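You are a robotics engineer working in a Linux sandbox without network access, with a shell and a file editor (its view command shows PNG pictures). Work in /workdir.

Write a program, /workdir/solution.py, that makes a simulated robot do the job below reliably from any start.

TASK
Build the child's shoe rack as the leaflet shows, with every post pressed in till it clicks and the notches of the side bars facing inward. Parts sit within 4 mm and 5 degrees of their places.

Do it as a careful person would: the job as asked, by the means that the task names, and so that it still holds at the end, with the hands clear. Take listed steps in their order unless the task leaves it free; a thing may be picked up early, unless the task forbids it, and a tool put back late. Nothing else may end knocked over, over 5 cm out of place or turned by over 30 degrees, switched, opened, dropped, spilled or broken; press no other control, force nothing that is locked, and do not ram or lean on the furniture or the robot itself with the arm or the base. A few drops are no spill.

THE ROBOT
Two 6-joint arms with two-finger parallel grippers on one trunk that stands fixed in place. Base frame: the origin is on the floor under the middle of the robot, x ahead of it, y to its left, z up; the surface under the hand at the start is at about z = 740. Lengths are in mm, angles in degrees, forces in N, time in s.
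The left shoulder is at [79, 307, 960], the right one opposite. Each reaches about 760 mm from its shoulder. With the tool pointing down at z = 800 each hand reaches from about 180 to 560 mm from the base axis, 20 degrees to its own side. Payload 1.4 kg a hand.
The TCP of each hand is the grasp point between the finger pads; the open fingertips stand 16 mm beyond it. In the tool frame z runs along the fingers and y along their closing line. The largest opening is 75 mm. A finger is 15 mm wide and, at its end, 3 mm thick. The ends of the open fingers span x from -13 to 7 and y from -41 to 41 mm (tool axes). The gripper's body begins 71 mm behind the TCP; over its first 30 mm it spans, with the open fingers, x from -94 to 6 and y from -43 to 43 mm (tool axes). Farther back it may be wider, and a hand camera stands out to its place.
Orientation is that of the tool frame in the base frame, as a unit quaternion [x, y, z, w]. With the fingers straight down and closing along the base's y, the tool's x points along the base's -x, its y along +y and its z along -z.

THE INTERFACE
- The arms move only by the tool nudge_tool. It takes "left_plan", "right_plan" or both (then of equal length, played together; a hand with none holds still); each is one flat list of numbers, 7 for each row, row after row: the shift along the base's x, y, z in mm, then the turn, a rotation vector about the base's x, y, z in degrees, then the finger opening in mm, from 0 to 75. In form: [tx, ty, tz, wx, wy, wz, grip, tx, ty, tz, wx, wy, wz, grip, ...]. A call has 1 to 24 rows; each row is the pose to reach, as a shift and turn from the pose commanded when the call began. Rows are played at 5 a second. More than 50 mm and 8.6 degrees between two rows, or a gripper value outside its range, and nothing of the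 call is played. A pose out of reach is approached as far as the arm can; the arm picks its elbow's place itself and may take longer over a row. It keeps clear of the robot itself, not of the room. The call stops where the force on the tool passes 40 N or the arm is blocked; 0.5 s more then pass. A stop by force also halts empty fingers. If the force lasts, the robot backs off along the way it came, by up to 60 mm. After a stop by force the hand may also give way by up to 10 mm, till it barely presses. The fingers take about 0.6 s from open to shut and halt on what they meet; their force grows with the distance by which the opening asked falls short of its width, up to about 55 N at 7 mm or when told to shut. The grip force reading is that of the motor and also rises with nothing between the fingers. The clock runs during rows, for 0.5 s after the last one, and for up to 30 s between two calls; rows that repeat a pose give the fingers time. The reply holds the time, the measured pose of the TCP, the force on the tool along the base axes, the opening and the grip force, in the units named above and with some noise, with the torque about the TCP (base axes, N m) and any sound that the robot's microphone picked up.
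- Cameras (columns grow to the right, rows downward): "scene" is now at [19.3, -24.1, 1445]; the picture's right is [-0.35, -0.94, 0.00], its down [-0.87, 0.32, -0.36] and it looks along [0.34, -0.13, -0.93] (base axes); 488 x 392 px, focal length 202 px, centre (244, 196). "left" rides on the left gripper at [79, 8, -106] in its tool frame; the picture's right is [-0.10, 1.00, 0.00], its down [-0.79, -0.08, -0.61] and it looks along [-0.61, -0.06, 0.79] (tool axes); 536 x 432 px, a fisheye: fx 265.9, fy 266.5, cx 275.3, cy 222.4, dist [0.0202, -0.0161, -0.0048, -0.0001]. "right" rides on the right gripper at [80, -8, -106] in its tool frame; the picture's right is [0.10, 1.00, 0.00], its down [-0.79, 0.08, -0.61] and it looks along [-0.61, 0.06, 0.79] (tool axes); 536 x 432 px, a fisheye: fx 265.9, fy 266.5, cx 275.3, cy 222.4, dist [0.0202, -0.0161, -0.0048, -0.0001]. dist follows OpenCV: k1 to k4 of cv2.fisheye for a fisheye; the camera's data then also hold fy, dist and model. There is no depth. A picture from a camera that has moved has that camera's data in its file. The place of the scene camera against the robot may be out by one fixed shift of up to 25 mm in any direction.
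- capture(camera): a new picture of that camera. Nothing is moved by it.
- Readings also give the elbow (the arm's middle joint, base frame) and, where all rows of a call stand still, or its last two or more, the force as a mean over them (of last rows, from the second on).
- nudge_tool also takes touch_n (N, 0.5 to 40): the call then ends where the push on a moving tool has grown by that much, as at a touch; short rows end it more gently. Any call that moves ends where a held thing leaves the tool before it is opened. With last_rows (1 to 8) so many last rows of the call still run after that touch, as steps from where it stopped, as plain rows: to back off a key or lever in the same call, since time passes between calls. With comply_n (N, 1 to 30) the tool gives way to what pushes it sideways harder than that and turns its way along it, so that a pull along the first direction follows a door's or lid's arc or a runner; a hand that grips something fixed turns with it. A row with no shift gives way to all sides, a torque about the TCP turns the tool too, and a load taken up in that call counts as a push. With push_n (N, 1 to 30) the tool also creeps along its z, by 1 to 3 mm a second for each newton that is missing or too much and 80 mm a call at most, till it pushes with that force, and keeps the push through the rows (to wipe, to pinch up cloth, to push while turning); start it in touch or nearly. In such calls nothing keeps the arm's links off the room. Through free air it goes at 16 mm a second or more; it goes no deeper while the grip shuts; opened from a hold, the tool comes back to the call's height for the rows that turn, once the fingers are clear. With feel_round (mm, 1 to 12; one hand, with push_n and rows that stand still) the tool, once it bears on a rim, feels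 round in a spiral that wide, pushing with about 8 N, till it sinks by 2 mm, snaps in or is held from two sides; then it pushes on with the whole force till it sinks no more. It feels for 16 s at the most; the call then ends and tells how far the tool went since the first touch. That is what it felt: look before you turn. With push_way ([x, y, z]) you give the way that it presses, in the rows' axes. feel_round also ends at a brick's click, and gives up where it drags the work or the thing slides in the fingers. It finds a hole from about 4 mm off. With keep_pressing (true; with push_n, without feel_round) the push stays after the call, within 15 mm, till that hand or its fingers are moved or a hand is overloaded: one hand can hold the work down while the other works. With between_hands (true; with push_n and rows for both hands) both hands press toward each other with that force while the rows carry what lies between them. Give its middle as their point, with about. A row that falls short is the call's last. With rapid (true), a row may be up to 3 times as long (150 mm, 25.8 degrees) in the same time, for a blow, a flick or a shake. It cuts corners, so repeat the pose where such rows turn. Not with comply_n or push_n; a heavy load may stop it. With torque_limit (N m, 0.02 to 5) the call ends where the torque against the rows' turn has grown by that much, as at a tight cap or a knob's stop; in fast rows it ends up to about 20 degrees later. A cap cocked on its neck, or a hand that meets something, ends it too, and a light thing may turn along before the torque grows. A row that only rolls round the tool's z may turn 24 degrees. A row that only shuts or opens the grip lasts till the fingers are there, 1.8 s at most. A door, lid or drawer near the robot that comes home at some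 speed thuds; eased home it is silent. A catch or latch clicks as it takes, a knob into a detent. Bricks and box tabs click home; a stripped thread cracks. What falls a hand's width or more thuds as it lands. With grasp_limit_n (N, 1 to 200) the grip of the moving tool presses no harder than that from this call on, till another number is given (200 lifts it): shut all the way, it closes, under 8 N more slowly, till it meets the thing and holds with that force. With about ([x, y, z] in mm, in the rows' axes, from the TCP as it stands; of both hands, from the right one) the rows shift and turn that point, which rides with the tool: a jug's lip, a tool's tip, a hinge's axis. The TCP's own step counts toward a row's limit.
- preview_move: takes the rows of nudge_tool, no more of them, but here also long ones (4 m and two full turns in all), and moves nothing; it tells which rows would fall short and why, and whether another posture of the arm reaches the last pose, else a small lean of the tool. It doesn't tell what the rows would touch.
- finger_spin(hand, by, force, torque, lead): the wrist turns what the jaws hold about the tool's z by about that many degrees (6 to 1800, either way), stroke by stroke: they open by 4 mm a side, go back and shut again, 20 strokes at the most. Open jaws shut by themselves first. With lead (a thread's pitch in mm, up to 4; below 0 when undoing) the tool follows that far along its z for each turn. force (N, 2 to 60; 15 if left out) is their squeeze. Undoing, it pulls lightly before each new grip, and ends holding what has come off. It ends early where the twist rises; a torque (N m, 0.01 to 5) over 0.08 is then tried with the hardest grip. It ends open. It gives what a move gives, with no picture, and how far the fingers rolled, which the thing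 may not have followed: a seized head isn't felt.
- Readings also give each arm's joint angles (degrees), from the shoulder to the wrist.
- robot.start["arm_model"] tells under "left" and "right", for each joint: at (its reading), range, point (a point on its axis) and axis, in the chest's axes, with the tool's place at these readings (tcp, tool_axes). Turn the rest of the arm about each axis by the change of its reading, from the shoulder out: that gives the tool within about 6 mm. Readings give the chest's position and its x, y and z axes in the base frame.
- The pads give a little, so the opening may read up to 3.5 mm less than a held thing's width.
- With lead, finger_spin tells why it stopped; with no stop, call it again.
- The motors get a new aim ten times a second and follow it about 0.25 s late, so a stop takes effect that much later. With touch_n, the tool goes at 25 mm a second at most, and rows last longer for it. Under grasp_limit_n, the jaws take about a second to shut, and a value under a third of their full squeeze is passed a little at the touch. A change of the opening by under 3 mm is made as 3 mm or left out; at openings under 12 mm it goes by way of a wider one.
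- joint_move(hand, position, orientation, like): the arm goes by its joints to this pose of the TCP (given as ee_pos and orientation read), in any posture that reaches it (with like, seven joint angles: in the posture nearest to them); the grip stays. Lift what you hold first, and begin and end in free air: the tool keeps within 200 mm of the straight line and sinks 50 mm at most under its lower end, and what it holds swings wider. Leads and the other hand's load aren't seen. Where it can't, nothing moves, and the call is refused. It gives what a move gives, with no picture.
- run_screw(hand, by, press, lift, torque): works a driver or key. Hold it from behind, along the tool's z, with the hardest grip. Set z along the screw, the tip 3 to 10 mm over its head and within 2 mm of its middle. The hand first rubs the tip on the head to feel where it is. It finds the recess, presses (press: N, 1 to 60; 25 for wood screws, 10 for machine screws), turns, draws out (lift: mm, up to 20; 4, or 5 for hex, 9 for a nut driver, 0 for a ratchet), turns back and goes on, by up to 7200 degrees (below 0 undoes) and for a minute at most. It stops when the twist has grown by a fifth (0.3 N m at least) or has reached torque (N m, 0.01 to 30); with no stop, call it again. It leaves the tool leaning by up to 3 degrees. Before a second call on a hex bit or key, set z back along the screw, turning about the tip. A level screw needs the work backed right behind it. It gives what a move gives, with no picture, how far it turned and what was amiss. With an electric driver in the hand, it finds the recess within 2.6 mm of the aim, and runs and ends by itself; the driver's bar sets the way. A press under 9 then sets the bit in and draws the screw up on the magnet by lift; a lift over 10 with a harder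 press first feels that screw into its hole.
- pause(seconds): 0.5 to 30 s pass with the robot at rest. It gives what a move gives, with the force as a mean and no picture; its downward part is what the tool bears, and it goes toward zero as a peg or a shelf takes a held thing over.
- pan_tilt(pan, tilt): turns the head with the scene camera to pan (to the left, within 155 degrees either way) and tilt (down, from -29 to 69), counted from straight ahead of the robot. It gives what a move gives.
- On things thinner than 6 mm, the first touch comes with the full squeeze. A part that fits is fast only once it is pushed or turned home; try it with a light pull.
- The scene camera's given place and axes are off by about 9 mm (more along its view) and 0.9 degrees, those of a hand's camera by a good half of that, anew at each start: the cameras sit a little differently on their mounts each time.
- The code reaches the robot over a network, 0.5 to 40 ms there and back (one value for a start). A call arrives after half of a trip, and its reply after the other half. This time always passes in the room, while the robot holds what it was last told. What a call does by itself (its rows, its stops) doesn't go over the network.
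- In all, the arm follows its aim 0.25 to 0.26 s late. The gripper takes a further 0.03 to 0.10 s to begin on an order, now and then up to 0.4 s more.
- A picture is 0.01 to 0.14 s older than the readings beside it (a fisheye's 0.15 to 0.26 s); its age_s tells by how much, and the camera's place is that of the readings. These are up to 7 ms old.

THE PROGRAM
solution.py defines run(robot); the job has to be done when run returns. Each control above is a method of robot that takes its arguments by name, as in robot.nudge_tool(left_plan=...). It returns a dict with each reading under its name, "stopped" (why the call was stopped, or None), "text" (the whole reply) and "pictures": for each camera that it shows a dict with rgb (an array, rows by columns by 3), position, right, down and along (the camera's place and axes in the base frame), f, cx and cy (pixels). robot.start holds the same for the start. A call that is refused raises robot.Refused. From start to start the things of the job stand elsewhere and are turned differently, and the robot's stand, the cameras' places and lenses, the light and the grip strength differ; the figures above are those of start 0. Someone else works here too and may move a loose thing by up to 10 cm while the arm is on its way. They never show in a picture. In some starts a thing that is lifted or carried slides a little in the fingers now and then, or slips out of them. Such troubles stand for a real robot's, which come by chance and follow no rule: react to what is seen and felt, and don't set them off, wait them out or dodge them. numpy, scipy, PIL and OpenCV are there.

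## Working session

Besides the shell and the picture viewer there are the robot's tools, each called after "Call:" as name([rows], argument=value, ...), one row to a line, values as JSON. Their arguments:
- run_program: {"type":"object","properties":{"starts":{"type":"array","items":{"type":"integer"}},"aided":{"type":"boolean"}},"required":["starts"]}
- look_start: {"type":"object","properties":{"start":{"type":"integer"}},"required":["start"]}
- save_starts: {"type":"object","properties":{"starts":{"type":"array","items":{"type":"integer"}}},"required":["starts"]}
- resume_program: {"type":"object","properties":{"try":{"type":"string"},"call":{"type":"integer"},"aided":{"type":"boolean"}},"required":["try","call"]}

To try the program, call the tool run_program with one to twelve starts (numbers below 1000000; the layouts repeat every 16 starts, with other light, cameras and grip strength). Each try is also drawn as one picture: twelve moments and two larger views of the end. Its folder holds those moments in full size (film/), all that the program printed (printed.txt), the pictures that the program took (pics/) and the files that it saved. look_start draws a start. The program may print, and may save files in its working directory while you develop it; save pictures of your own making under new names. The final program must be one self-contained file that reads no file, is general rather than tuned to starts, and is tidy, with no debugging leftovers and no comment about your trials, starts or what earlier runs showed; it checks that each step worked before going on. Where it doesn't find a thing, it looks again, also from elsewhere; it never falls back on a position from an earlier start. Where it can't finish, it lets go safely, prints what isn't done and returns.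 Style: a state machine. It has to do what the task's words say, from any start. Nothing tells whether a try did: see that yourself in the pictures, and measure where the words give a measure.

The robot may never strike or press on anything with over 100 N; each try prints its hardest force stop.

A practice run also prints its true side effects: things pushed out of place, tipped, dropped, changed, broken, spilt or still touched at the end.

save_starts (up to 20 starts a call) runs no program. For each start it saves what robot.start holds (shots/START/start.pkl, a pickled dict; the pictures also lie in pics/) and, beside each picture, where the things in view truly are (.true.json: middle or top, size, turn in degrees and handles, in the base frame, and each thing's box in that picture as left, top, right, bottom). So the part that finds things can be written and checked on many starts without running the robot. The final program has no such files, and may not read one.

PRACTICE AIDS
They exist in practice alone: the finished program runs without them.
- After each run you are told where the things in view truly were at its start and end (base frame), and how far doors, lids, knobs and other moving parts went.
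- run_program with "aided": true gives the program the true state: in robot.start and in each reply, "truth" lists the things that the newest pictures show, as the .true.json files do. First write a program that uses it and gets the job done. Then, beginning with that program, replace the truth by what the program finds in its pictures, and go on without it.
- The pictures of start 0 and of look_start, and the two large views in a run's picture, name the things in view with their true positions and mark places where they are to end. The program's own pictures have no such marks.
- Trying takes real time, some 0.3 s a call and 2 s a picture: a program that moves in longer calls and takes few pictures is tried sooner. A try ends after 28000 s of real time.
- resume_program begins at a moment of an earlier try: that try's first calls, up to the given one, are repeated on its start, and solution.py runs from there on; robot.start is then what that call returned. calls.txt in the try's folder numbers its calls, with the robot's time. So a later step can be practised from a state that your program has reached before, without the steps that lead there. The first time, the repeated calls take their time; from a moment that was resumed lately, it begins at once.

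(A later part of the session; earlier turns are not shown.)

```bash
cd /workdir; sed -n 1,330p src/h_job.py
```

```text
# ---------------------------------------------------------------- the job

FORCES = {POST: (16, 20, 24, 28), MIDDLE_BAR: (10,), TOP_BAR: (10,), RAIL: (4,)}
RAIL_ENTRY = turn("y", -90) @ at(6.5 - RAIL.length / 2, 0, 3) @ turn("y", -3) @ at(RAIL.length / 2) @ turn("y", 90)
PECKS = np.vstack([0 * UP, 3 * RING[[0, 12, 4, 16, 8, 20]]])


class Seat:
    """Where a part belongs on the shelf, and how deep it goes in. It is done once a click or a look has borne that out."""

    def __init__(self, name, kind, T, depth):
        self.name, self.kind, self.pose, self.depth = name, kind, T, depth
        self.part, self.done = None, False
        self.tries = self.presses = self.relays = self.troubles = 0

    def empty(self):
        self.part, self.done, self.presses = None, False, 0


def leaflet():
    """The steps of the leaflet, each a list of seats. The shelf's x points to the robot's left, its y toward the robot."""
    steps = []
    for storey, (level, bar) in enumerate((("lower", MIDDLE_BAR), ("upper", TOP_BAR))):
        up = at(0, 0, storey * STOREY)
        sides, rows = (("left", 1), ("right", -1)), (("far", -1), ("middle", 0), ("near", 1))
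        steps.append([Seat(f"{level} {row} {side} post", POST, up @ at(x * SOCKET_X, y * SOCKET_Y, POST_MIDDLE), 18)
                      for row, y in rows if y for side, x in sides])
        steps.append([Seat(f"{side} {bar.name}", bar, up @ at(x * SOCKET_X, 0, BAR_FOOT) @ turn("z", 90 + 90 * x), 18)
                      for side, x in sides])
        steps.append([Seat(f"{level} {row} rail", RAIL, up @ at(0, y * NOTCH_PITCH, RAIL_MIDDLE) @ turn("y", 90), 15)
                      for row, y in rows])
    return steps


def feet(kind, T):
    """The lower end of an upright part, or both ends of a level one."""
    ends = apply(T, kind.ends)
    return ends[ends[:, 2] < ends[:, 2].min() + 50]


class Job:
    """The state machine. Each state is a method that returns the name of the next, or raises Trouble."""

    PATIENCE = 10
    PARKS = {"left": tool([300, 470, 1020], 35, 10), "right": tool([300, -470, 1020], -35, 10)}

    def __init__(self, robot):
        self.robot, self.belief, self.arms = robot, Belief(robot.start), {}
        self.room, self.sight = Room(self.belief), Sight(self.belief)
        self.planner = Planner(self.belief, self.room, self.sight, robot.start)
        for hand in HANDS:
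            self.arms[hand] = Arm(robot, hand, self.belief, self.arms)
            self.sight.find_fingers(hand, [View(hand, robot.start["pictures"][hand])])
        self.steps = leaflet()
        self.seat, self.move, self.later_seat, self.stowed = self.steps[0][0], None, None, []
        self.zones, self.reviews, self.searches = {}, [], 0
        self.last_seen = np.array([400.0, 300.0])

    def run(self, state="survey"):
        while state:
            try:
                state = getattr(self, state)()
            except Trouble as trouble:
                print(f"{self.seat.name}, {state}: {trouble}")
                if state in ("pick", "hand_over", "set_down", "fit", "lay"):
                    self.planner.shun(self.move, 6 if isinstance(trouble, NoWay) else 1)
                if state in ("fit", "lay", "secure", "press") and not isinstance(trouble, NoWay):
                    self.belief.shelf.misses = max(self.belief.shelf.misses, 1)
                self.seat.troubles += 1
                state = "finish" if self.seat.troubles > self.PATIENCE else "recover"

    # Getting about.

    def claim(self, hand, T, force=0):
        """The room that an arm needs at T; to press, it has to aim far below."""
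        kin = self.belief.kin[hand]
        q = kin.inverse(T)
        bend = self.arms[hand].bend(q, T[:3, 3], -force * UP)
        return self.room.body(hand, q + np.outer([0, 0.35, 0.7, 1.05], bend), 40, self.belief.held(hand)).reshape(-1, 4)

    def reach(self, hand, T, opening=None, way=None, claim=None):
        """Takes a hand to T, exactly if the way in is given. The other hand makes room, also for what is claimed."""
        belief, arm, other = self.belief, self.arms[hand], OTHER[hand]
        q = arm.kin.inverse(T)
        if arm.kin.margin(q) < 1:
            raise NoWay("a pose is out of reach")
        width = max(arm.width, opening or 0)
        may_park = not belief.held(other) and norm(between(belief.tool(other), self.PARKS[other])[:3]) > 60
        needed = np.vstack([self.claim(hand, T)] + ([] if claim is None else [claim]))
        crowded = may_park and ball_gaps(needed, self.room.body(other, belief.angles(other), WIDE)) < 20
        vias = None if crowded else self.room.route(hand, q, width)
        if vias is None and may_park and T is not self.PARKS[hand]:
            self.reach(other, self.PARKS[other])
        if vias is None:
            vias = self.room.route(hand, q, width)
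        if vias is None:
            raise NoWay(f"the {hand} arm finds no free way")
        if opening:
            arm.opening = opening
        if way is None:
            arm.travel([*vias, q])
        else:
            arm.settle(T, way, vias)
        self.check_load(hand)

    def write_off(self, part):
        """The part is not where it was believed to be: it will have to be looked for."""
        self.last_seen = self.belief.where(part)[:2, 3]
        for seat in itertools.chain(*self.steps):
            if seat.part is part:
                seat.empty()
        self.belief.lose(part)

    def check_load(self, hand):
        part = self.belief.held(hand)
        if part and self.arms[hand].width < part.kind.width - 7:
            self.write_off(part)
            raise Trouble(f"the {part.kind.name} has slipped out of the fingers")

    def let_go(self, move, way):
        arm = self.arms[move.hand]
        arm.grip(move.opening)
        arm.withdraw(-way, HOVER)

    # Looking.

    def look(self, hand):
        """Takes a picture, corrects the belief by it, and looks in it for whatever is missing or has been moved."""
        belief = self.belief
        self.arms[hand].wait()
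        view = self.sight.view(hand, self.robot.capture(camera=hand)["pictures"][hand])
        self.sight.follow_known(view)
        self.sight.discover(view, (self.room.window - 480, self.room.window + 10))
        for thing in belief.known():
            if thing.misses >= 3 and thing.kind.width and not (thing.built or thing.hand):
                self.write_off(thing)
        if self.room.low is not None:
            self.room.take_stock()
        return view

    def look_at(self, hand, points, distance, **wishes):
        T = self.planner.lookout(hand, points, distance, **wishes)
        if T is None:
            return None
        try:
            self.reach(hand, T, WIDE)
        except NoWay:
            return None
        return self.look(hand)

    def look_over(self, hand, zone):
        """Looks at a patch of the table, each time from another side."""
        points = np.array([[min(zone[0] + x, self.room.window), zone[1] + y, TABLE + 20]
                           for x in (-110, 0, 110) for y in (-110, 0, 110)])
        view = self.look_at(hand, points, 330, unlike=self.zones[zone])
        self.zones[zone].append(self.belief.camera(hand)[:3, 3])
        return view

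    def misfit(self, part, place):
        """From each foot of a part to where it belongs."""
        gaps = feet(part.kind, place)[None] - feet(part.kind, self.belief.where(part))[:, None]
        return gaps[np.arange(len(gaps)), norm(gaps).argmin(1)]

    def unsure(self, part, axes=slice(0, 2)):
        """How well the feet of a part are known against the shelf, in mm: sideways unless other axes are named."""
        T = self.belief.where(part)
        doubt = self.belief.doubt(part, self.belief.thing_moves(self.belief.shelf))
        return max(np.sqrt(np.diag(carried(doubt, T, at(*foot)))[axes].sum()) for foot in feet(part.kind, T))

    def watch(self, hand, part, **wishes):
        """The hand looks at the feet of a post or bar, and at what bears them, from the side: along the jaws if it is held."""
        T = self.belief.where(part)
        across = self.belief.tool(part.hand)[:3, 1] if part.hand else T[:3, 0]
        rises, distance = ((-25, 0, 15), 210) if part.kind is POST else ((-100, -25, 0, 15), 240)
        points = np.vstack([feet(part.kind, T) + rise * UP for rise in rises])
        return self.look_at(hand, points, distance, across=across, part=part, **wishes)

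    def empty_notches(self, bar, seats):
        """Those seats of rails whose notch in the bar looks empty from two places, and filled from none.

        The notches are seen best from low down in front of the rack, where the farther arm gets more easily.
        """
        belief, eyes, readings = self.belief, [], {seat: [] for seat in seats}
        farther = max(HANDS, key=lambda hand: norm(belief.kin[hand].points[0] - belief.shelf.pose[:3, 3]))
        for hand in (farther, farther, OTHER[farther], farther):
            doubted = [seat for seat in seats if min(readings[seat], default=1) > 0.55]
            if not doubted:
                break
            points = apply(bar.pose, [(x, y, 26) for x in (0, 30) for y in (-SOCKET_Y, 0, SOCKET_Y)])
            way = unit(0.65 * bar.pose[:3, 0] + belief.shelf.pose[:3, 1] + 0.55 * UP)
            view = self.look_at(hand, points, 240, across=8 * way, unlike=eyes)
            eyes.append(belief.camera(hand)[:3, 3])
            for seat in doubted if view and not bar.misses else ():
                readings[seat] += self.sight.bareness(view, bar, seat.part, belief.shelf.pose @ seat.pose)
        return [seat for seat, values in readings.items() if len(values) > 1 and min(values) > 0.65]

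    # Taking hold.

    def take_hold(self, move):
        """Comes up to a part, looks whether it still is where it was, and grips it."""
        belief, arm, part = self.belief, self.arms[move.hand], move.part
        way = way_in(move.action, move.tool)
        T = moved_with(part.kind, move.place, belief.where(part), move.tool)
        claim = self.claim(move.hand, T, FORCES[part.kind][-1] * (move.action == "press"))
        self.reach(move.hand, shifted(T, -HOVER * way), move.opening, way, claim)
        if not part.base:
            self.belief.unsettle(part)
        seen = part.seen
        self.look(move.hand)
        if part.pose is not None and part.seen == seen and (part.misses or not part.built):
            self.reach(move.hand, shifted(T, -(HOVER + 35) * way), way=way)
            self.look(move.hand)
        if part.pose is None or part.misses:
            if part.pose is not None and not part.hand and not self.belief.shelf.misses:
                self.write_off(part)
            raise Trouble(f"the {part.kind.name} is not where it was")
        before, T = T, moved_with(part.kind, move.place, belief.where(part), move.tool)
        if norm(between(before, T) * [1, 1, 1, 60, 60, 60]) > 22:
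            raise Trouble(f"the {part.kind.name} has been moved")
        for _ in range(3):
            arm.settle(T, way)
            if norm(between(belief.tool(move.hand), T)[:3]) < 2.5:
                break
        arm.grip(0)
        if arm.width < part.kind.width - 7:
            self.let_go(move, way)
            if part.built:
                self.write_off(part)
            raise Trouble(f"the fingers missed the {part.kind.name}")

    def lay_in_jaws(self, part):
        """The jaws have squared the part up, unless their opening shows that it sits askew."""
        across = np.abs(part.pose[1, :3])
        width = part.kind.width if part.kind.round or across[0] > across[2] else 25.3
        if self.arms[part.hand].width < width - 0.3:
            self.belief.clamp(part)
        else:
            self.belief.loosen(part, self.belief.tool(part.hand), spread(2.5, 4))
            self.look(part.hand)

    # Putting in.

    def goal(self, place, shift):
        """The pose of the hand that brings its part to a shifted place, both given in the shelf's axes."""
        move, place = self.move, self.belief.shelf.pose @ shifted(place, shift)
        return moved_with(move.part.kind, move.tool @ move.part.pose, place, move.tool)

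    def come_over(self, place):
        """Brings the held part over its seat and looks at the rack from that hand. Returns the room that the arm needs."""
        move, seat = self.move, self.seat
        claim = self.claim(move.hand, self.goal(seat.pose, 0), FORCES[seat.kind][-1])
        self.reach(move.hand, self.goal(place, (seat.depth + 28) * UP), way=-UP, claim=claim)
        self.belief.unsettle(move.part)
        self.belief.unsettle(self.belief.shelf, 0.5)
        self.look(move.hand)
        return claim

    def check_goal(self):
        move, T = self.move, self.goal(self.seat.pose, 0)
        if self.belief.shelf.misses:
            raise Trouble("the shelf is not where it was")
        cost = self.planner.rate(move.hand, T[None], move.opening, "fit", move.part)[0]
        if norm(between(move.tool, T)[:3]) > 25 or np.isinf(cost):
            raise Trouble(f"the {move.part.kind.name} or the shelf has moved")

    def hover(self, place, height, good, lined_up=False):
        """Settles at a height over a place till the held part is in line with it, to about so many mm."""
        hand, part = self.move.hand, self.move.part
        for again in range(4):
            off = norm(self.misfit(part, self.belief.shelf.pose @ place)[:, :2]).max()
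            if (again or lined_up) and off < good + 0.15 * again:
                break
            self.arms[hand].settle(self.goal(place, height * UP), -UP)
            self.check_load(hand)

    def height(self):
        """How far the held part is above its seat, on the whole."""
        return -self.misfit(self.move.part, self.belief.shelf.pose @ self.seat.pose)[:, 2].mean()

    def lower(self, place, height):
        """Lowers the held part from a height into its seat; whether it went in. A post first feels for its socket."""
        arm, seat = self.arms[self.move.hand], self.seat
        if seat.kind is POST:
            arm.glide(self.goal(place, (seat.depth - 10) * UP), -UP, height - seat.depth + 10, 4.5)
            height = seat.depth - 10
            if self.height() > height + 5:
                return False
        arm.glide(self.goal(place, -0.5 * UP), -UP, height, 4.5)
        return arm.clicks or self.height() < 7 if seat.kind is POST else self.is_seen_in()

    def is_seen_in(self):
        """Whether the held part has sunk into its seat; it may have tipped or missed, which only a picture tells."""
        belief, part = self.belief, self.move.part
        belief.jolt(part.hand)
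        self.belief.unsettle(part, 0.6)
        self.belief.unsettle(belief.shelf, 0.5)
        self.look(OTHER[part.hand])
        belief.jolt(part.hand)
        return norm(self.misfit(part, belief.shelf.pose @ self.seat.pose)).max() < 7.5 and not belief.shelf.misses

    def push_home(self, hand):
        """Presses a post ever harder till it clicks; a bar only needs a light push."""
        arm, seat = self.arms[hand], self.seat
        q, seat.presses = arm.q, seat.presses + 1
        try:
            for force in FORCES[seat.kind]:
                if not arm.clicks:
                    arm.press(q, self.belief.tool(hand)[:3, 3], force)
        except Trouble as trouble:
            print(f"{seat.name}: {trouble}")
        seat.done = arm.take_clicks() > 0 and seat.kind is POST
        arm.relax(q)
        self.belief.unsettle(self.belief.shelf, 0.7)

    # Thinking ahead.

    def future_of(self, kind):
        """The seats for a kind of bar; and which seats will be filled, and which loose kinds used up, by its turn."""
        step = next(i for i, step in enumerate(self.steps) if step[0].kind is kind)
        filled = [seat for seat in itertools.chain(*self.steps[:step]) if not seat.part]
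        return self.steps[step], (filled, (POST, MIDDLE_BAR) if kind is TOP_BAR else ())

    def loose(self, *kinds):
        return [t for t in self.belief.of(*kinds) if t.pose is not None and not t.built]

    def rescue(self):
        """A seat and a move that takes up its bar ahead of its turn, or None.

        A bar is moved if the growing rack would put it out of reach, or if, once its posts are in,
        it would have to be set down and taken anew.
```

```bash
cd /workdir; sed -n 330,650p src/h_job.py
```

```text
        it would have to be set down and taken anew.
        """
        for kind in BARS:
            bars, (seats, future) = self.loose(kind), self.future_of(kind)
            due = future[0] == self.steps[self.steps.index(seats) - 1]
            with self.room.foreseen(*future):
                later = [self.planner.easiest(bar, "pick").cost for bar in bars if future[0]]
            urgent = [bar for bar, cost in zip(bars, later) if self.stowed.count(bar) < 3
                      and (due or cost > self.planner.easiest(bar, "pick").cost + 5)]
            with self.room.foreseen(*future):
                plans = self.planner.pick(bars, seats) if urgent else ()
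            for seat, plan in plans:
                if plan.part in urgent and plan.cost > self.planner.CHEAP:
                    move = self.planner.stow(plan.part, seat, future)
                    if move.cost < plan.cost + (1.5 if due else -3):
                        self.stowed.append(plan.part)
                        return seat, move
        return None

    # The states.

    def survey(self):
        """Finds the shelf from the head, then the other things and the arms' errors from the hands."""
        belief, room = self.belief, self.room
        for hand in HANDS:
            self.reach(hand, self.PARKS[hand], WIDE)
        for head in (None, (0, 58), (-15, 66), (15, 50)):
            if head:
                self.robot.pan_tilt(pan=head[0], tilt=head[1])
            overview = self.sight.view("scene", self.robot.capture(camera="scene")["pictures"]["scene"])
            self.sight.discover(overview, (150, 700))
            if belief.shelf.pose is not None:
                break
        else:
            raise Trouble("the shelf is not to be seen")
        room.window, room.leaflet_end = self.sight.back_of_table(overview) + [-15, 15]
        x, y = belief.shelf.pose[:2, 3]
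        zones = [(x, y + 130), (x - 90, y + 330), (x + 100, y + 330), (x, y - 130), (x - 60, y - 330), (x + 60, y - 330),
                 (x, y + 500), (x - 130, y), (x + 130, y)]
        self.zones = {zone: [] for zone in zones}
        for hand, tour in (("left", zones[:3]), ("right", zones[3:6])):
            views = [view for view in (self.look_over(hand, zone) for zone in tour) if view]
            if not views or not self.sight.find_fingers(hand, views):
                raise Trouble(f"the {hand} camera doesn't make out its fingers")
        for zone in zones[6:] + zones:
            if len(belief.known()) < len(KIT) and self.searches < 6:
                self.searches += 1
                self.look_over("left" if zone[1] >= y else "right", zone)
        if any(store.pose is None for store in belief.of(*STORES)):
            raise Trouble("the post block or the rail holder is not to be seen")
        room.window, room.leaflet_end = self.sight.back_of_table(overview) + [-8, 8]
        room.take_stock()
        return "choose"

    def choose(self):
        """Picks the next seat in the leaflet's order, and the part and hand for it."""
        if self.room.low is None:
            return "survey"
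        if self.belief.shelf.misses:
            return "review"
        if any(self.belief.held(hand) for hand in HANDS):
            return "carry"
        seats = next((left for left in ([s for s in step if not s.done] for step in self.steps) if left), None)
        if not seats:
            return "finish"
        self.seat = min(seats, key=lambda seat: (seat.part is None) != (seat.kind is RAIL))
        self.planner.whim = min(self.seat.troubles, 3) * 0.7
        if self.seat.part:
            return {POST: "press", RAIL: "check_rails"}.get(self.seat.kind, "check_bar")
        self.later_seat, self.move = self.rescue() or (None, None)
        if self.move:
            return "pick"
        parts = self.loose(self.seat.kind)
        parts = [part for part in parts if part.base is self.belief.shelf] or parts
        if not parts:
            return "search"
        surcharges = self.planner.standing_aside(parts, self.loose(MIDDLE_BAR)) if self.seat.kind is POST else None
        self.seat, self.move = self.planner.pick(parts, seats if self.seat.kind in BARS else [self.seat], surcharges)[0]
        if np.isinf(self.move.cost):
            if any(t.pose is None for t in self.belief.of(self.seat.kind)):
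                return "search"
            raise Trouble(f"no hand can bring a {self.seat.kind.name} there")
        return "pick"

    def review(self):
        """Looks at the shelf from above, where it may have been pushed."""
        shelf = self.belief.shelf
        free = [hand for hand in HANDS if not self.belief.held(hand)]
        hand = free[len(self.reviews) % len(free)]
        self.belief.unsettle(shelf, 2)
        points = apply(shelf.pose, [(1.2 * x, 1.5 * y, 20) for x, y in SOCKETS + [(0, 0)]])
        self.look_at(hand, points, 350, unlike=self.reviews[-4:])
        self.reviews.append(self.belief.camera(hand)[:3, 3])
        if shelf.misses:
            raise Trouble("the shelf is not where it was")
        return "choose"

    def search(self):
        """Looks over the table for a missing part, first near where one was last seen."""
        self.searches += 1
        if self.searches % 4 == 0:
            self.seat.troubles += 1
        if self.seat.troubles > self.PATIENCE:
            raise Trouble(f"no {self.seat.kind.name} is to be found")
        zone = min(self.zones, key=lambda z: norm(z - self.last_seen) + 130 * len(self.zones[z]))
        self.look_over("left" if zone[1] + 30 * (-1) ** self.searches > 0 else "right", zone)
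        return "choose"

    def pick(self):
        move = self.move
        self.take_hold(move)
        store = move.part.base
        self.belief.hand_to(move.part, move.hand)
        if store:
            self.belief.unsettle(store, 0.6)
        self.arms[move.hand].withdraw(UP, HOVER)
        self.check_load(move.hand)
        self.lay_in_jaws(move.part)
        return "carry"

    def carry(self):
        part = next(self.belief.held(hand) for hand in HANDS if self.belief.held(hand))
        if part.kind is self.seat.kind:
            self.move = self.planner.carry(part, self.seat)
        else:
            self.move = self.planner.stow(part, self.later_seat, self.future_of(part.kind)[1])
        if np.isinf(self.move.cost):
            self.lay_aside(part)
            raise Trouble(f"the {part.kind.name} is held so that it can't be fitted")
        self.seat.relays += self.move.action != "fit"
        if self.seat.relays > 6:
            self.seat.relays -= 3
            raise Trouble(f"the {part.kind.name} is passed on again and again")
        return "lay" if self.move.action == "fit" and part.kind is RAIL else self.move.action

    def hand_over(self):
        move, part = self.move, self.move.part
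        self.reach(move.hand, move.tool)
        self.belief.unsettle(part)
        self.look(move.hand)
        self.take_hold(move.partner)
        self.belief.hand_to(part, move.partner.hand)
        self.let_go(move, way_in("meet", move.tool))
        self.check_load(move.partner.hand)
        self.lay_in_jaws(part)
        return "carry"

    def set_down(self):
        """Stands a bar on the table, to take it anew with another grasp or hand."""
        belief, move, part = self.belief, self.move, self.move.part
        self.reach(move.hand, shifted(move.tool, HOVER * UP), way=-UP, claim=self.claim(move.hand, move.tool))
        self.belief.unsettle(part)
        self.look(move.hand)
        T = shifted(move.place @ inv(part.pose), -UP)
        if self.room.clearance(move.hand, belief.kin[move.hand].inverse(T), move.opening) < -4:
            raise Trouble("the bar has slid in the fingers")
        self.arms[move.hand].settle(T, -UP)
        belief.put(part, move.place, spread([2, 2, 0.2], [0.2, 0.2, 2]), belief.shelf)
        part.base = None
        self.let_go(move, way_in("pick", move.tool))
        return "choose"

    def fit(self):
        """Lines the held post or bar up over its seat by both cameras, and lowers it in; if need be, a little aside."""
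        move, seat, part = self.move, self.seat, self.move.part
        claim, watcher, eyes = self.come_over(seat.pose), OTHER[move.hand], []
        for _ in range(3):
            seen = part.seen
            self.watch(watcher, part, unlike=eyes, avoid=claim)
            eyes.append(self.belief.camera(watcher)[:3, 3])
            if part.seen > seen and self.unsure(part) < 1.6 and self.unsure(part, [2]) < 3:
                break
        if self.unsure(part) > 2.8 + 0.5 * seat.troubles:
            raise Trouble(f"the {part.kind.name} and its seat are not seen well enough")
        self.check_goal()
        height = seat.depth + np.clip(4 + 2 * self.unsure(part, [2]), 7, 15)
        self.hover(seat.pose, height, 1.0)
        self.belief.unsettle(part, 0.3)
        self.look(move.hand)
        self.look(watcher)
        self.arms[move.hand].take_clicks()
        seat.tries += 1
        for peck in PECKS if part.kind is POST else [PECKS[max(seat.tries - 2, 0) % len(PECKS)]]:
            self.hover(shifted(seat.pose, peck), height, 1.0, not peck.any())
            if self.lower(shifted(seat.pose, peck), height):
                return "secure"
            self.arms[move.hand].withdraw(UP, height - self.height() + 8)
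        raise Trouble(f"the {part.kind.name} doesn't go in")

    def lay(self):
        """A rail goes in with one end first, slides on till that end touches the back of its notch, and is then levelled."""
        seat, arm = self.seat, self.arms[self.move.hand]
        place = shifted(seat.pose, 1.3 * PECKS[max(seat.tries - 1, 0) % len(PECKS)])
        entry, height = place @ RAIL_ENTRY, seat.depth + 11
        self.come_over(entry)
        self.check_goal()
        self.hover(entry, height, 2.0)
        seat.tries += 1
        arm.glide(self.goal(entry, -0.5 * UP), -UP, height, 4.5)
        arm.shove(self.goal(entry, [-14, 0, 0]))
        arm.shove(self.goal(place, [-5, 0, -2]))
        if self.height() > 11:
            raise Trouble("the rail doesn't go in")
        return "secure"

    def secure(self):
        """The part is in its seat: it is pressed home, and the hand lets go."""
        belief, move, seat, part = self.belief, self.move, self.seat, self.move.part
        if part.kind is not RAIL:
            self.push_home(move.hand)
        if part.kind is POST and not seat.done and not self.is_seen_in():
            seat.empty()
            raise Trouble("the post has missed its socket")
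        belief.put(part, belief.shelf.pose @ seat.pose, SEATED, belief.shelf)
        seat.part, part.built, part.side = part, True, 9
        self.planner.shunned.clear()
        self.let_go(move, -UP)
        self.belief.unsettle(belief.shelf, 1 if part.kind is RAIL else 0.5)
        return "choose"

    def press(self):
        """Takes hold of a post that has not clicked, or of a bar that stands too high, and presses it again."""
        seat = self.seat
        if seat.presses >= 3:
            print(f"{seat.name}: pressed three times, but it is not sure that it is home")
            seat.done = True
            return "choose"
        move = self.move = self.planner.easiest(seat.part, "press")
        if np.isinf(move.cost):
            raise Trouble("no hand can press it")
        self.take_hold(move)
        self.push_home(move.hand)
        self.let_go(move, -UP)
        return "choose"

    def check_bar(self):
        """Measures whether a bar has sunk all the way onto both its posts."""
        belief, seat, bar = self.belief, self.seat, self.seat.part
        belief.put(bar, belief.shelf.pose @ seat.pose, spread([1, 1, 4], [2, 1, 0.5]), belief.shelf)
        watcher, eyes = OTHER[self.move.hand], []
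        self.look(watcher)
        for hand in (watcher, OTHER[watcher], watcher):
            high = self.misfit(bar, belief.shelf.pose @ seat.pose)[:, 2].min() < -3
            if bar.misses or self.unsure(bar, [2]) > 1.5 or high:
                self.watch(hand, bar, unlike=eyes)
                eyes.append(belief.camera(hand)[:3, 3])
        if bar.misses > 2 and not belief.shelf.misses:
            self.write_off(bar)
            raise Trouble(f"the {bar.kind.name} is not on its posts")
        if high:
            return "press"
        belief.put(bar, belief.shelf.pose @ seat.pose, SEATED, belief.shelf)
        seat.done = True
        return "choose"

    def check_rails(self):
        """Looks into the notches of both bars. A rail that rides on a bar is to be laid anew."""
        belief = self.belief
        step = next(i for i, step in enumerate(self.steps) if self.seat in step)
        seats = [seat for seat in self.steps[step] if not seat.done]
        left, right = (self.empty_notches(bar.part, seats) for bar in self.steps[step - 1])
        for seat in seats:
            seat.done = seat not in left + right
        if left or right:
            seat = self.seat = (left + right)[0]
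            lean, rail = (seat in left) - (seat in right), seat.part
            place = shifted(seat.pose, [4 * lean, 0, 14 - 7 * abs(lean)]) @ turn("y", -2.5 * lean)
            belief.put(rail, belief.shelf.pose @ place, SEATED, belief.shelf)
            rail.built = False
            seat.empty()
            raise Trouble("the rail doesn't lie in its notches")
        return "choose"

    def recover(self):
        """Frees the hands from wherever they are, so that the job can be planned anew."""
        for hand, arm in self.arms.items():
            self.check_load(hand)
            part = self.belief.held(hand)
            if not part and arm.opening == 0:
                arm.grip(max(36, arm.width + 20))
            gap = self.room.clearance(hand, self.belief.angles(hand), arm.width, part)
            if gap < 10:
                near_other = gap < self.room.clearance(hand, self.belief.angles(hand), arm.width, part, alone=True)
                with contextlib.suppress(Trouble):
                    arm.withdraw(-self.belief.tool(hand)[:3, 2] if near_other else UP, 45)
        return "choose"

    def lay_aside(self, part):
        """Lowers a held part onto a free place on the table, and lets go."""
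        hand, room = part.hand, self.room
        kin = self.belief.kin[hand]
        for x, y, azimuth, tilt in self.planner.random.uniform([*room.low, -90, 0], [*room.high, 90, 45], (400, 4)):
            T = tool([x, y, TABLE], azimuth, tilt)
            balls = np.vstack([moved_balls(T @ part.pose, part.kind.balls), moved_balls(T, hand_balls(40)[0])])
            T = shifted(T, (TABLE + 2 - np.min(balls[:, 2] - balls[:, 3])) * UP)
            q = kin.inverse(np.array([shifted(T, rise * UP) for rise in (0, 15, HOVER)]))
            if kin.margin(q).min() > 8 and room.clearance(hand, q[1:], 40, part, alone=True).min() > 14:
                self.reach(hand, shifted(T, HOVER * UP), way=-UP, claim=self.claim(hand, T))
                self.arms[hand].settle(T, -UP)
                self.write_off(part)
                self.let_go(Move(0, "set_down", hand, part, None, T, 40), -UP)
                return

    def finish(self):
        """Puts down what is still held, takes the hands away and says what is not done."""
        for hand in HANDS:
            try:
                self.recover()
                if self.belief.held(hand):
                    self.lay_aside(self.belief.held(hand))
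                self.reach(hand, self.PARKS[hand])
            except Trouble as trouble:
                print(f"the {hand} hand is not parked: {trouble}")
        missing = [seat.name for step in self.steps for seat in step if not seat.done]
        print("Not done: " + ", ".join(missing) if missing else "The rack is built.")


def run(robot):
    Job(robot).run()
```

```bash
cd /workdir; cat src/g_plan.py
```

```text
# ---------------------------------------------------------------- choosing grasps, relays and viewpoints

Grasp = collections.namedtuple("Grasp", "pose opening cost firm")
Move = collections.namedtuple("Move", "cost action hand part place tool opening partner", defaults=[None])
HOVER = 55.0
SPINS = np.array([turn("z", angle) for angle in range(0, 360, 15)])


def pinch(point, azimuth, tilt, depth):
    """A hand that has the point on the middle line of its pads, this far beyond the TCP."""
    return tool(point, azimuth, tilt) @ at(6 - 0.4 * depth, 0, -depth)


def rod_grasps(opening, rows):
    return [Grasp(flip @ pinch([0, 0, along], 0, tilt, depth), opening, cost, True)
            for along, tilt, depth, cost in rows for flip in (np.eye(4), turn("y", 180))]


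def bar_grasps(rows):
    return [Grasp(turn("z", side) @ at(0, 0, 21) @ turn("y", roll) @ pinch([0, along, 0], 90, tilt, depth),
                  46 if abs(roll) > 45 else 38, cost, not roll) for along, tilt, roll, depth, cost in rows for side in (0, 180)]


BAR_GRASPS = bar_grasps(
    [(0, 0, 0, 4, 0.1), (0, 15, 0, 4, 0), (0, 30, 0, 4, 0.3), (0, 45, 0, 4, 1), (0, -15, 0, 4, 0.6),
     (-21, 0, 0, 4, 0.8), (-21, 30, 0, 4, 0.8), (21, 0, 0, 4, 0.8), (-46, 15, 0, 4, 2), (-46, 45, 0, 4, 3.5)]
    + [(along, tilt, 0, 8, 1.2) for along in (-21, 0, 21) for tilt in (-20, -10, 0)] + [(33, tilt, 0, 8, 2) for tilt in (-8, 8)]
    + [(0, tilt, side * roll, 9, roll / 6) for tilt in (0, 20) for roll in (15, 26, 37) for side in (-1, 1)]
    + [(along, tilt, roll, 9, 2) for along, tilt in ((-50, 35), (50, -20), (-50, 0)) for roll in (-90, 90, 180)])
GRASPS = {
    POST: rod_grasps(36, [(42, 30, 0, 0), (42, 43, 0, 0.5), (42, 15, 0, 0.8), (33, 62, 9, 3), (33, 90, 9, 5),
                          (-33, 90, 9, 5), (33, -55, 9, 4)]),
    RAIL: rod_grasps(30, [(0, 90, 6, 0), (0, 70, 6, 0.5), (0, 110, 6, 0.5), (45, 90, 6, 1), (45, 70, 6, 1.3),
                          (-45, 90, 6, 1), (0, 90, 10.5, 1.5), (45, 80, 10.5, 2.5), (-45, 90, 10.5, 2.5)]),
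    MIDDLE_BAR: BAR_GRASPS, TOP_BAR: BAR_GRASPS}


def moved_with(kind, old, new, T):
    """Pose T, moved as a part has moved from old to new; a rod's turn about itself or end for end doesn't count."""
    if kind.round:
        a, b = old[:3, 2], new[:3, 2]
        new = pose(aligned(a, np.sign(a @ b) * b)[:3, :3] @ old[:3, :3], new[:3, 3])
    return new @ inv(old) @ T


def way_in(purpose, T):
    """The direction in which a hand comes to its pose."""
    if purpose == "meet":
        return T[..., :3, 2]
    across = T[..., :3, 1] * (purpose == "pick")
    return unit(across * across[..., 2:] - UP)


class Planner:
    """Rates hand poses by reach and clearance, and finds the cheapest chain of grasps that brings a part to its seat."""

    RELAY, CHEAP = {"hand_over": 3.0, "set_down": 4.0}, 4.5

    def __init__(self, belief, room, sight, start):
        self.belief, self.room, self.sight = belief, room, sight
        self.random, self.whim, self.shunned = np.random.default_rng(2), 0.0, []
        self.fields = {hand: View(hand, start["pictures"][hand]) for hand in HANDS}
        for hand, field in self.fields.items():
            field.cover_hand(MOUNTS[hand], WIDE)
            field.open = cv2.erode(field.open, np.ones((21, 21)))

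    def shun(self, move, cost):
        """Hand poses like those of a move that has failed cost more from now on."""
        self.shunned += [(m.hand, m.tool, cost) for m in (move, move.partner) if m]

    def rate(self, hand, T, opening, purpose, part):
        """The cost of each pose in an array: infinite if the hand can't come to it."""
        kin = self.belief.kin[hand]
        q = kin.inverse(np.array([shifted(T, -d * way_in(purpose, T)) for d in (0, 0.4 * HOVER, HOVER + 10)]))
        margin = kin.margin(q).min(0)
        cost = np.where(margin > 5, (np.maximum(22 - margin, 0) / 9) ** 2, np.inf)
        if purpose != "meet":
            cost[T[:, 2, 2] > -0.25] = np.inf
        i = np.flatnonzero(np.isfinite(cost))
        if len(i):
            gaps = self.room.clearance(hand, q[:, i], opening, ignore=[part], alone=True)
            gap = np.minimum(gaps.min(0), gaps[-1] - 6)
            cost[i] += np.where(gap > 0, (np.maximum(12 - gap, 0) / 6) ** 2, np.inf) + (np.maximum(22 - gaps[-1], 0) / 9) ** 2
            lever = kin.jacobian(q[0, i], T[i, :3, 3])[:, 2]
            give = np.sum(lever ** 2 / Arm.STIFFNESS, 1)
            cost[i] += (give / 5.5) ** 3 * (1 if purpose == "press" else 0.3) + 0.3 * (q[0, i, 5] / 1.5) ** 2
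            if purpose == "press":
                aim = q[0, i] - 24 * lever / Arm.STIFFNESS
                cost[i] += 12 * ((kin.margin(aim) < 0) | (self.room.own_gap(self.room.body(hand, aim, opening)) < 0))
            if part.kind.round:
                cost[i] += (1 if purpose == "meet" else 12) * T[i, 2, 1] ** 2
        for _, failed, penalty in (entry for entry in self.shunned if entry[0] == hand):
            cost += penalty * np.exp(-np.sum(((T - failed)[:, :3] / [0.5, 0.5, 0.5, 50]) ** 2, (1, 2)))
        return cost + self.whim * self.random.random(len(cost))

    def options(self, hand, part, grasps, places, purpose):
        """For each place of a part and each grasp: the cost and pose of the hand, a rod being turned as suits best."""
        spins = SPINS if part.kind.round else SPINS[:1]
        T = np.array(places)[:, None, None] @ spins @ np.array([g.pose for g in grasps])[:, None]
        cost, openings = np.zeros(T.shape[:3]), np.array([g.opening for g in grasps])
        for opening in set(openings):
            some = T[:, openings == opening]
            cost[:, openings == opening] = self.rate(hand, some.reshape(-1, 4, 4), opening, purpose, part).reshape(some.shape[:3])
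        return cost.min(2), np.take_along_axis(T, cost.argmin(2)[:, :, None, None, None], 2)[:, :, 0]

    def stations(self, kind):
        """Poses in the air at which a part may go from hand to hand."""
        level = aligned(kind.axis, np.array([0, 1.0, 0])) @ at(*-kind.shape.ball[:3])
        yaws, rolls = ((0, -25, 25), [0]) if kind.round else ([0], range(0, 360, 30))
        return [at(x, 0, z) @ turn("z", yaw + end) @ turn("y", roll) @ level for x, z in ((300, 1080), (380, 1060), (350, 1150))
                for yaw in yaws for end in (0, 180) for roll in rolls]

    def spots(self, part):
        """Poses for a bar on the table, with free room round them; rods would roll away."""
        if part.kind.round:
            return []
        low, high = self.room.low + 20, self.room.high - 20
        steps = np.arange(2500)[:, None] * [0.81917, 0.67104, 0.5497] + self.whim
        places = np.r_[low, 0] + steps % 1 * np.r_[high - low, 360]
        places = np.array([at(x, y, TABLE) @ turn("z", angle) @ part.kind.rests[0] for x, y, angle in places])
        balls = moved_balls(places, part.kind.balls)
        inside = np.all((balls[..., :2] > low) & (balls[..., :2] < high), (1, 2))
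        return places[inside][self.room.distance(balls[inside] + [0, 0, 14, 0], [part]).min(1) > 13][:300]

    @staticmethod
    def apart(kind, grasps):
        """For each two grasps: nothing if both hands fit on the part at once, else infinity."""
        hands = np.array([moved_balls(g.pose, hand_balls(g.opening + 10)[0]) for g in grasps])
        if kind.round:
            hands[..., 0], hands[..., 1] = norm(hands[..., :2]), 0
        return np.array([np.where(ball_gaps(hands, balls) > 14, 0, np.inf) for balls in hands])

    def relays(self, part, grasps, value, wanted, spots):
        """Lowers the value of each grasp where another hand or a spot on the table helps.

        Returns the first moves of these ways, and the cost of going on from each spot.
        Of the awkward grasps, only the wanted ones are followed up on the table.
        """
        moves, onward, price = {}, np.zeros(0), np.array([g.cost for g in grasps])
        stations, apart = self.stations(part.kind), self.apart(part.kind, grasps)
        air = {hand: self.options(hand, part, grasps, stations, "meet") for hand in HANDS}
        used = {hand: np.flatnonzero(wanted[hand] | (price < 1)) for hand in HANDS}
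        table = {hand: self.options(hand, part, [grasps[g] for g in used[hand]], spots, "pick") for hand in HANDS if len(spots)}
        for _, hand in itertools.product(range(2), HANDS):
            other = OTHER[hand]
            total = air[hand][0][:, :, None] + apart + (air[other][0] + price + value[other])[:, None] + self.RELAY["hand_over"]
            for g in np.flatnonzero(total.min((0, 2)) < value[hand]):
                s, k = np.unravel_index(total[:, g].argmin(), total[:, g].shape)
                T, value[hand][g] = air[hand][1][s, g], total[s, g, k]
                place = T @ inv(grasps[g].pose)
                partner = Move(0, "meet", other, part, place, air[other][1][s, k], grasps[k].opening + 10)
                moves[hand, g] = Move(total[s, g, k], "hand_over", hand, part, place, T, grasps[g].opening + 10, partner)
            if table:
                onward = np.min([(table[h][0] + (price + value[h])[used[h]]).min(1) for h in HANDS], 0)
                total = table[hand][0] + onward[:, None] + self.RELAY["set_down"]
                for g, costs, tools in zip(used[hand], total.T, table[hand][1].swapaxes(0, 1)):
                    s = costs.argmin()
                    if costs[s] < value[hand][g]:
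                        value[hand][g] = costs[s]
                        moves[hand, g] = Move(costs[s], "set_down", hand, part, spots[s], tools[s], grasps[g].opening)
        return moves, onward

    def seatings(self, part, grasps, seat):
        """For each hand and grasp, the cost of bringing the part home; and the moves that do it."""
        place, value, moves = self.belief.shelf.pose @ seat.pose, {}, {}
        places = [place, place @ turn("y", 180)][:1 + part.kind.round]
        for hand in HANDS:
            cost, T = self.options(hand, part, grasps, places, "press" if part.kind is POST else "fit")
            value[hand] = cost.min(0) + [0 if g.firm else np.inf for g in grasps]
            for g, end in enumerate(cost.argmin(0)):
                moves[hand, g] = Move(value[hand][g], "fit", hand, part, place, T[end, g], grasps[g].opening)
        return value, moves

    def pick(self, parts, seats, surcharges=None):
        """Shares the parts out among the seats: pairs of a seat and the move that takes up its part, the cheapest first."""
        grasps = GRASPS[parts[0].kind]
        price = np.array([g.cost for g in grasps])
        picks = {hand: [self.options(hand, part, grasps, [part.pose], "pick") for part in parts] for hand in HANDS}
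        costs = np.array([[cost[0] + price for cost, _ in picks[hand]] for hand in HANDS])
        costs += 0 if surcharges is None else surcharges[:, None]
        wanted = dict(zip(HANDS, np.isfinite(costs).any(1)))
        values = [self.seatings(parts[0], grasps, seat)[0] for seat in seats]
        for with_help in (False, True):
            for value in values if with_help else ():
                self.relays(parts[0], grasps, value, wanted, self.spots(parts[0]))
            totals = np.array([[costs[h] + value[hand] for h, hand in enumerate(HANDS)] for value in values])
            plans = []
            for s, p in zip(*linear_sum_assignment(totals.min((1, 3)).clip(max=100))):
                h, g = np.unravel_index(totals[s, :, p].argmin(), totals[s, :, p].shape)
                T = picks[HANDS[h]][p][1][0, g]
                plans.append((seats[s], Move(totals[s, h, p, g], "pick", HANDS[h], parts[p], parts[p].pose, T, grasps[g].opening)))
            if max(move.cost for _, move in plans) < self.CHEAP:
                break
        return sorted(plans, key=lambda plan: plan[1].cost)

    def carry(self, part, seat):
        """The best next move for a held part."""
        grasps = [self.present_grasp(part)] + GRASPS[part.kind]
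        value, moves = self.seatings(part, grasps, seat)
        if value[part.hand][0] > self.CHEAP:
            wanted = {hand: np.arange(len(grasps)) < (hand == part.hand) for hand in HANDS}
            moves.update(self.relays(part, grasps, value, wanted, self.spots(part))[0])
        return moves[part.hand, 0]

    @staticmethod
    def present_grasp(part):
        return Grasp(inv(part.pose), 46 if part.kind in BARS else GRASPS[part.kind][0].opening, np.inf, True)

    def holds(self, part, purpose):
        """Each grasp of a part where it is, for each hand, with the move that takes it."""
        grasps = GRASPS[part.kind]
        for hand in HANDS:
            cost, T = self.options(hand, part, grasps, [part.pose], purpose)
            for g, grasp in enumerate(grasps):
                yield grasp, Move(cost[0, g] + grasp.cost, purpose, hand, part, part.pose, T[0, g], grasp.opening)

    def easiest(self, part, purpose):
        return min((move for _, move in self.holds(part, purpose)), key=lambda move: move.cost)

    def standing_aside(self, posts, bars):
        """For each loose post, a surcharge unless it is among those that most keep a hand from one of the bars."""
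        gaps = np.full(len(posts), 20.0)
        for bar in bars:
            with self.room.foreseen((), (POST,)):
                move = self.easiest(bar, "pick")
            if self.easiest(bar, "pick").cost > move.cost + 3:
                q = self.belief.kin[move.hand].inverse(np.array([shifted(move.tool, rise * UP) for rise in (0, 25, HOVER)]))
                body = self.room.body(move.hand, q, move.opening).reshape(-1, 4)
                gaps = np.minimum(gaps, [ball_gaps(moved_balls(post.pose, POST.balls), body) for post in posts])
        return np.minimum((gaps - gaps.min()) / 2, 10)

    def stow(self, bar, seat, future):
        """The next move toward standing a bar where it is easy to bring to its seat in the future."""
        grasps, moves = GRASPS[bar.kind], [Move(np.inf, "set_down", bar.hand, bar, None, None, 0)]
        with self.room.foreseen(future[0], ()):
            spots = self.spots(bar)
        with self.room.foreseen(*future):
            onward = self.relays(bar, grasps, self.seatings(bar, grasps, seat)[0], dict.fromkeys(HANDS, False), spots)[1]
        if bar.hand:
            holds = [(self.present_grasp(bar), moves[0]._replace(cost=0))]
        else:
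            holds = sorted(self.holds(bar, "pick"), key=lambda hold: hold[1].cost)[:12]
        for grasp, move in holds if len(spots) else ():
            cost, T = self.options(move.hand, bar, [grasp], spots, "pick")
            total = move.cost + self.RELAY["set_down"] + cost[:, 0] + onward
            s = total.argmin()
            move = move._replace(place=spots[s], tool=T[s, 0], opening=grasp.opening) if bar.hand else move
            moves.append(move._replace(cost=total[s]))
        return min(moves, key=lambda move: move.cost)

    def lookout(self, hand, points, distance, across=None, unlike=(), avoid=None, part=None):
        """A pose from which the hand's camera has the points in plain view, if possible along a given line.

        It keeps off grazing views, which glare; and near the points, the outline of a given part is to stand out.
        """
        belief, kin, count, centre = self.belief, self.belief.kin[hand], 4000, points.mean(0)
        azimuth, tilt, right, down, far = self.random.uniform([-150, -15, -0.7, -0.8, 0.75], [150, 65, 0.7, 0.2, 1.5], (count, 5)).T
        T = np.tile(np.eye(4), (count, 1, 1))
        T[:, :3, :3] = Rotation.from_euler("ZY", np.c_[azimuth, 180 - tilt], degrees=True).as_matrix()
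        seen_at = apply(MOUNTS[hand], unit(np.c_[right, down, np.ones(count)]) * distance * far[:, None])
        T[:, :3, 3] = centre - (T[:, :3, :3] @ seen_at[..., None])[..., 0]
        T[0] = belief.tool(hand)
        q, cameras = kin.inverse(T), T @ MOUNTS[hand]
        P, rays = apply(np.linalg.inv(cameras), points), centre - cameras[:, :3, 3]
        shown = self.fields[hand].shows(P)
        score = -1.5 * np.abs(np.log(norm(rays) / distance)) + 0.8 * unit(P)[..., 2].min(1)
        score += 2 * np.abs(unit(rays) @ across) if across is not None else -unit(rays)[:, 2]
        score -= (np.maximum(unit(rays)[:, 2] + 0.35, 0) / 0.22) ** 2
        score -= sum(1.5 * np.exp(-norm(cameras[:, :3, 3] - eye) / 90) for eye in unlike)
        score -= 0.15 * np.nan_to_num(norm(q - belief.angles(hand))) + 1e3 * (kin.margin(q) < 10)
        score -= np.nan_to_num(np.maximum(q[:, 4] / DEG - 125, 0) / 20) ** 2
        order = np.argsort(-score - 4 * shown.mean(1))[:500]
        order = order[score[order] > -100]
        if len(order) and avoid is not None:
            order = order[ball_gaps(self.room.body(hand, q[order], WIDE), avoid) > 35]
        order = order[self.room.clearance(hand, q[order], WIDE) > 25][:30] if len(order) else order
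        for i in order:
            surroundings = self.sight.surroundings(hand, [part], cameras[i])
            shown[i] &= self.sight.unhidden(P[i] * 0.95, P[i] * 0.95, None, *surroundings)
            if part:
                X = belief.where(part)
                outline = self.sight.outline(self.fields[hand], part.kind, inv(cameras[i]) @ X, surroundings)[0]
                outline = outline[norm(apply(X, outline)[:, None] - points).min(1) < 40]
                ends = part.kind.round * np.sum(np.abs(outline[:, 2]) >= part.kind.length / 2)
                score[i] += 3 * np.tanh(len(outline) / 25) + 2 * np.tanh(ends / 3)
        return T[order[np.argmax(score[order] + 4 * shown[order].mean(1))]] if len(order) else None
```

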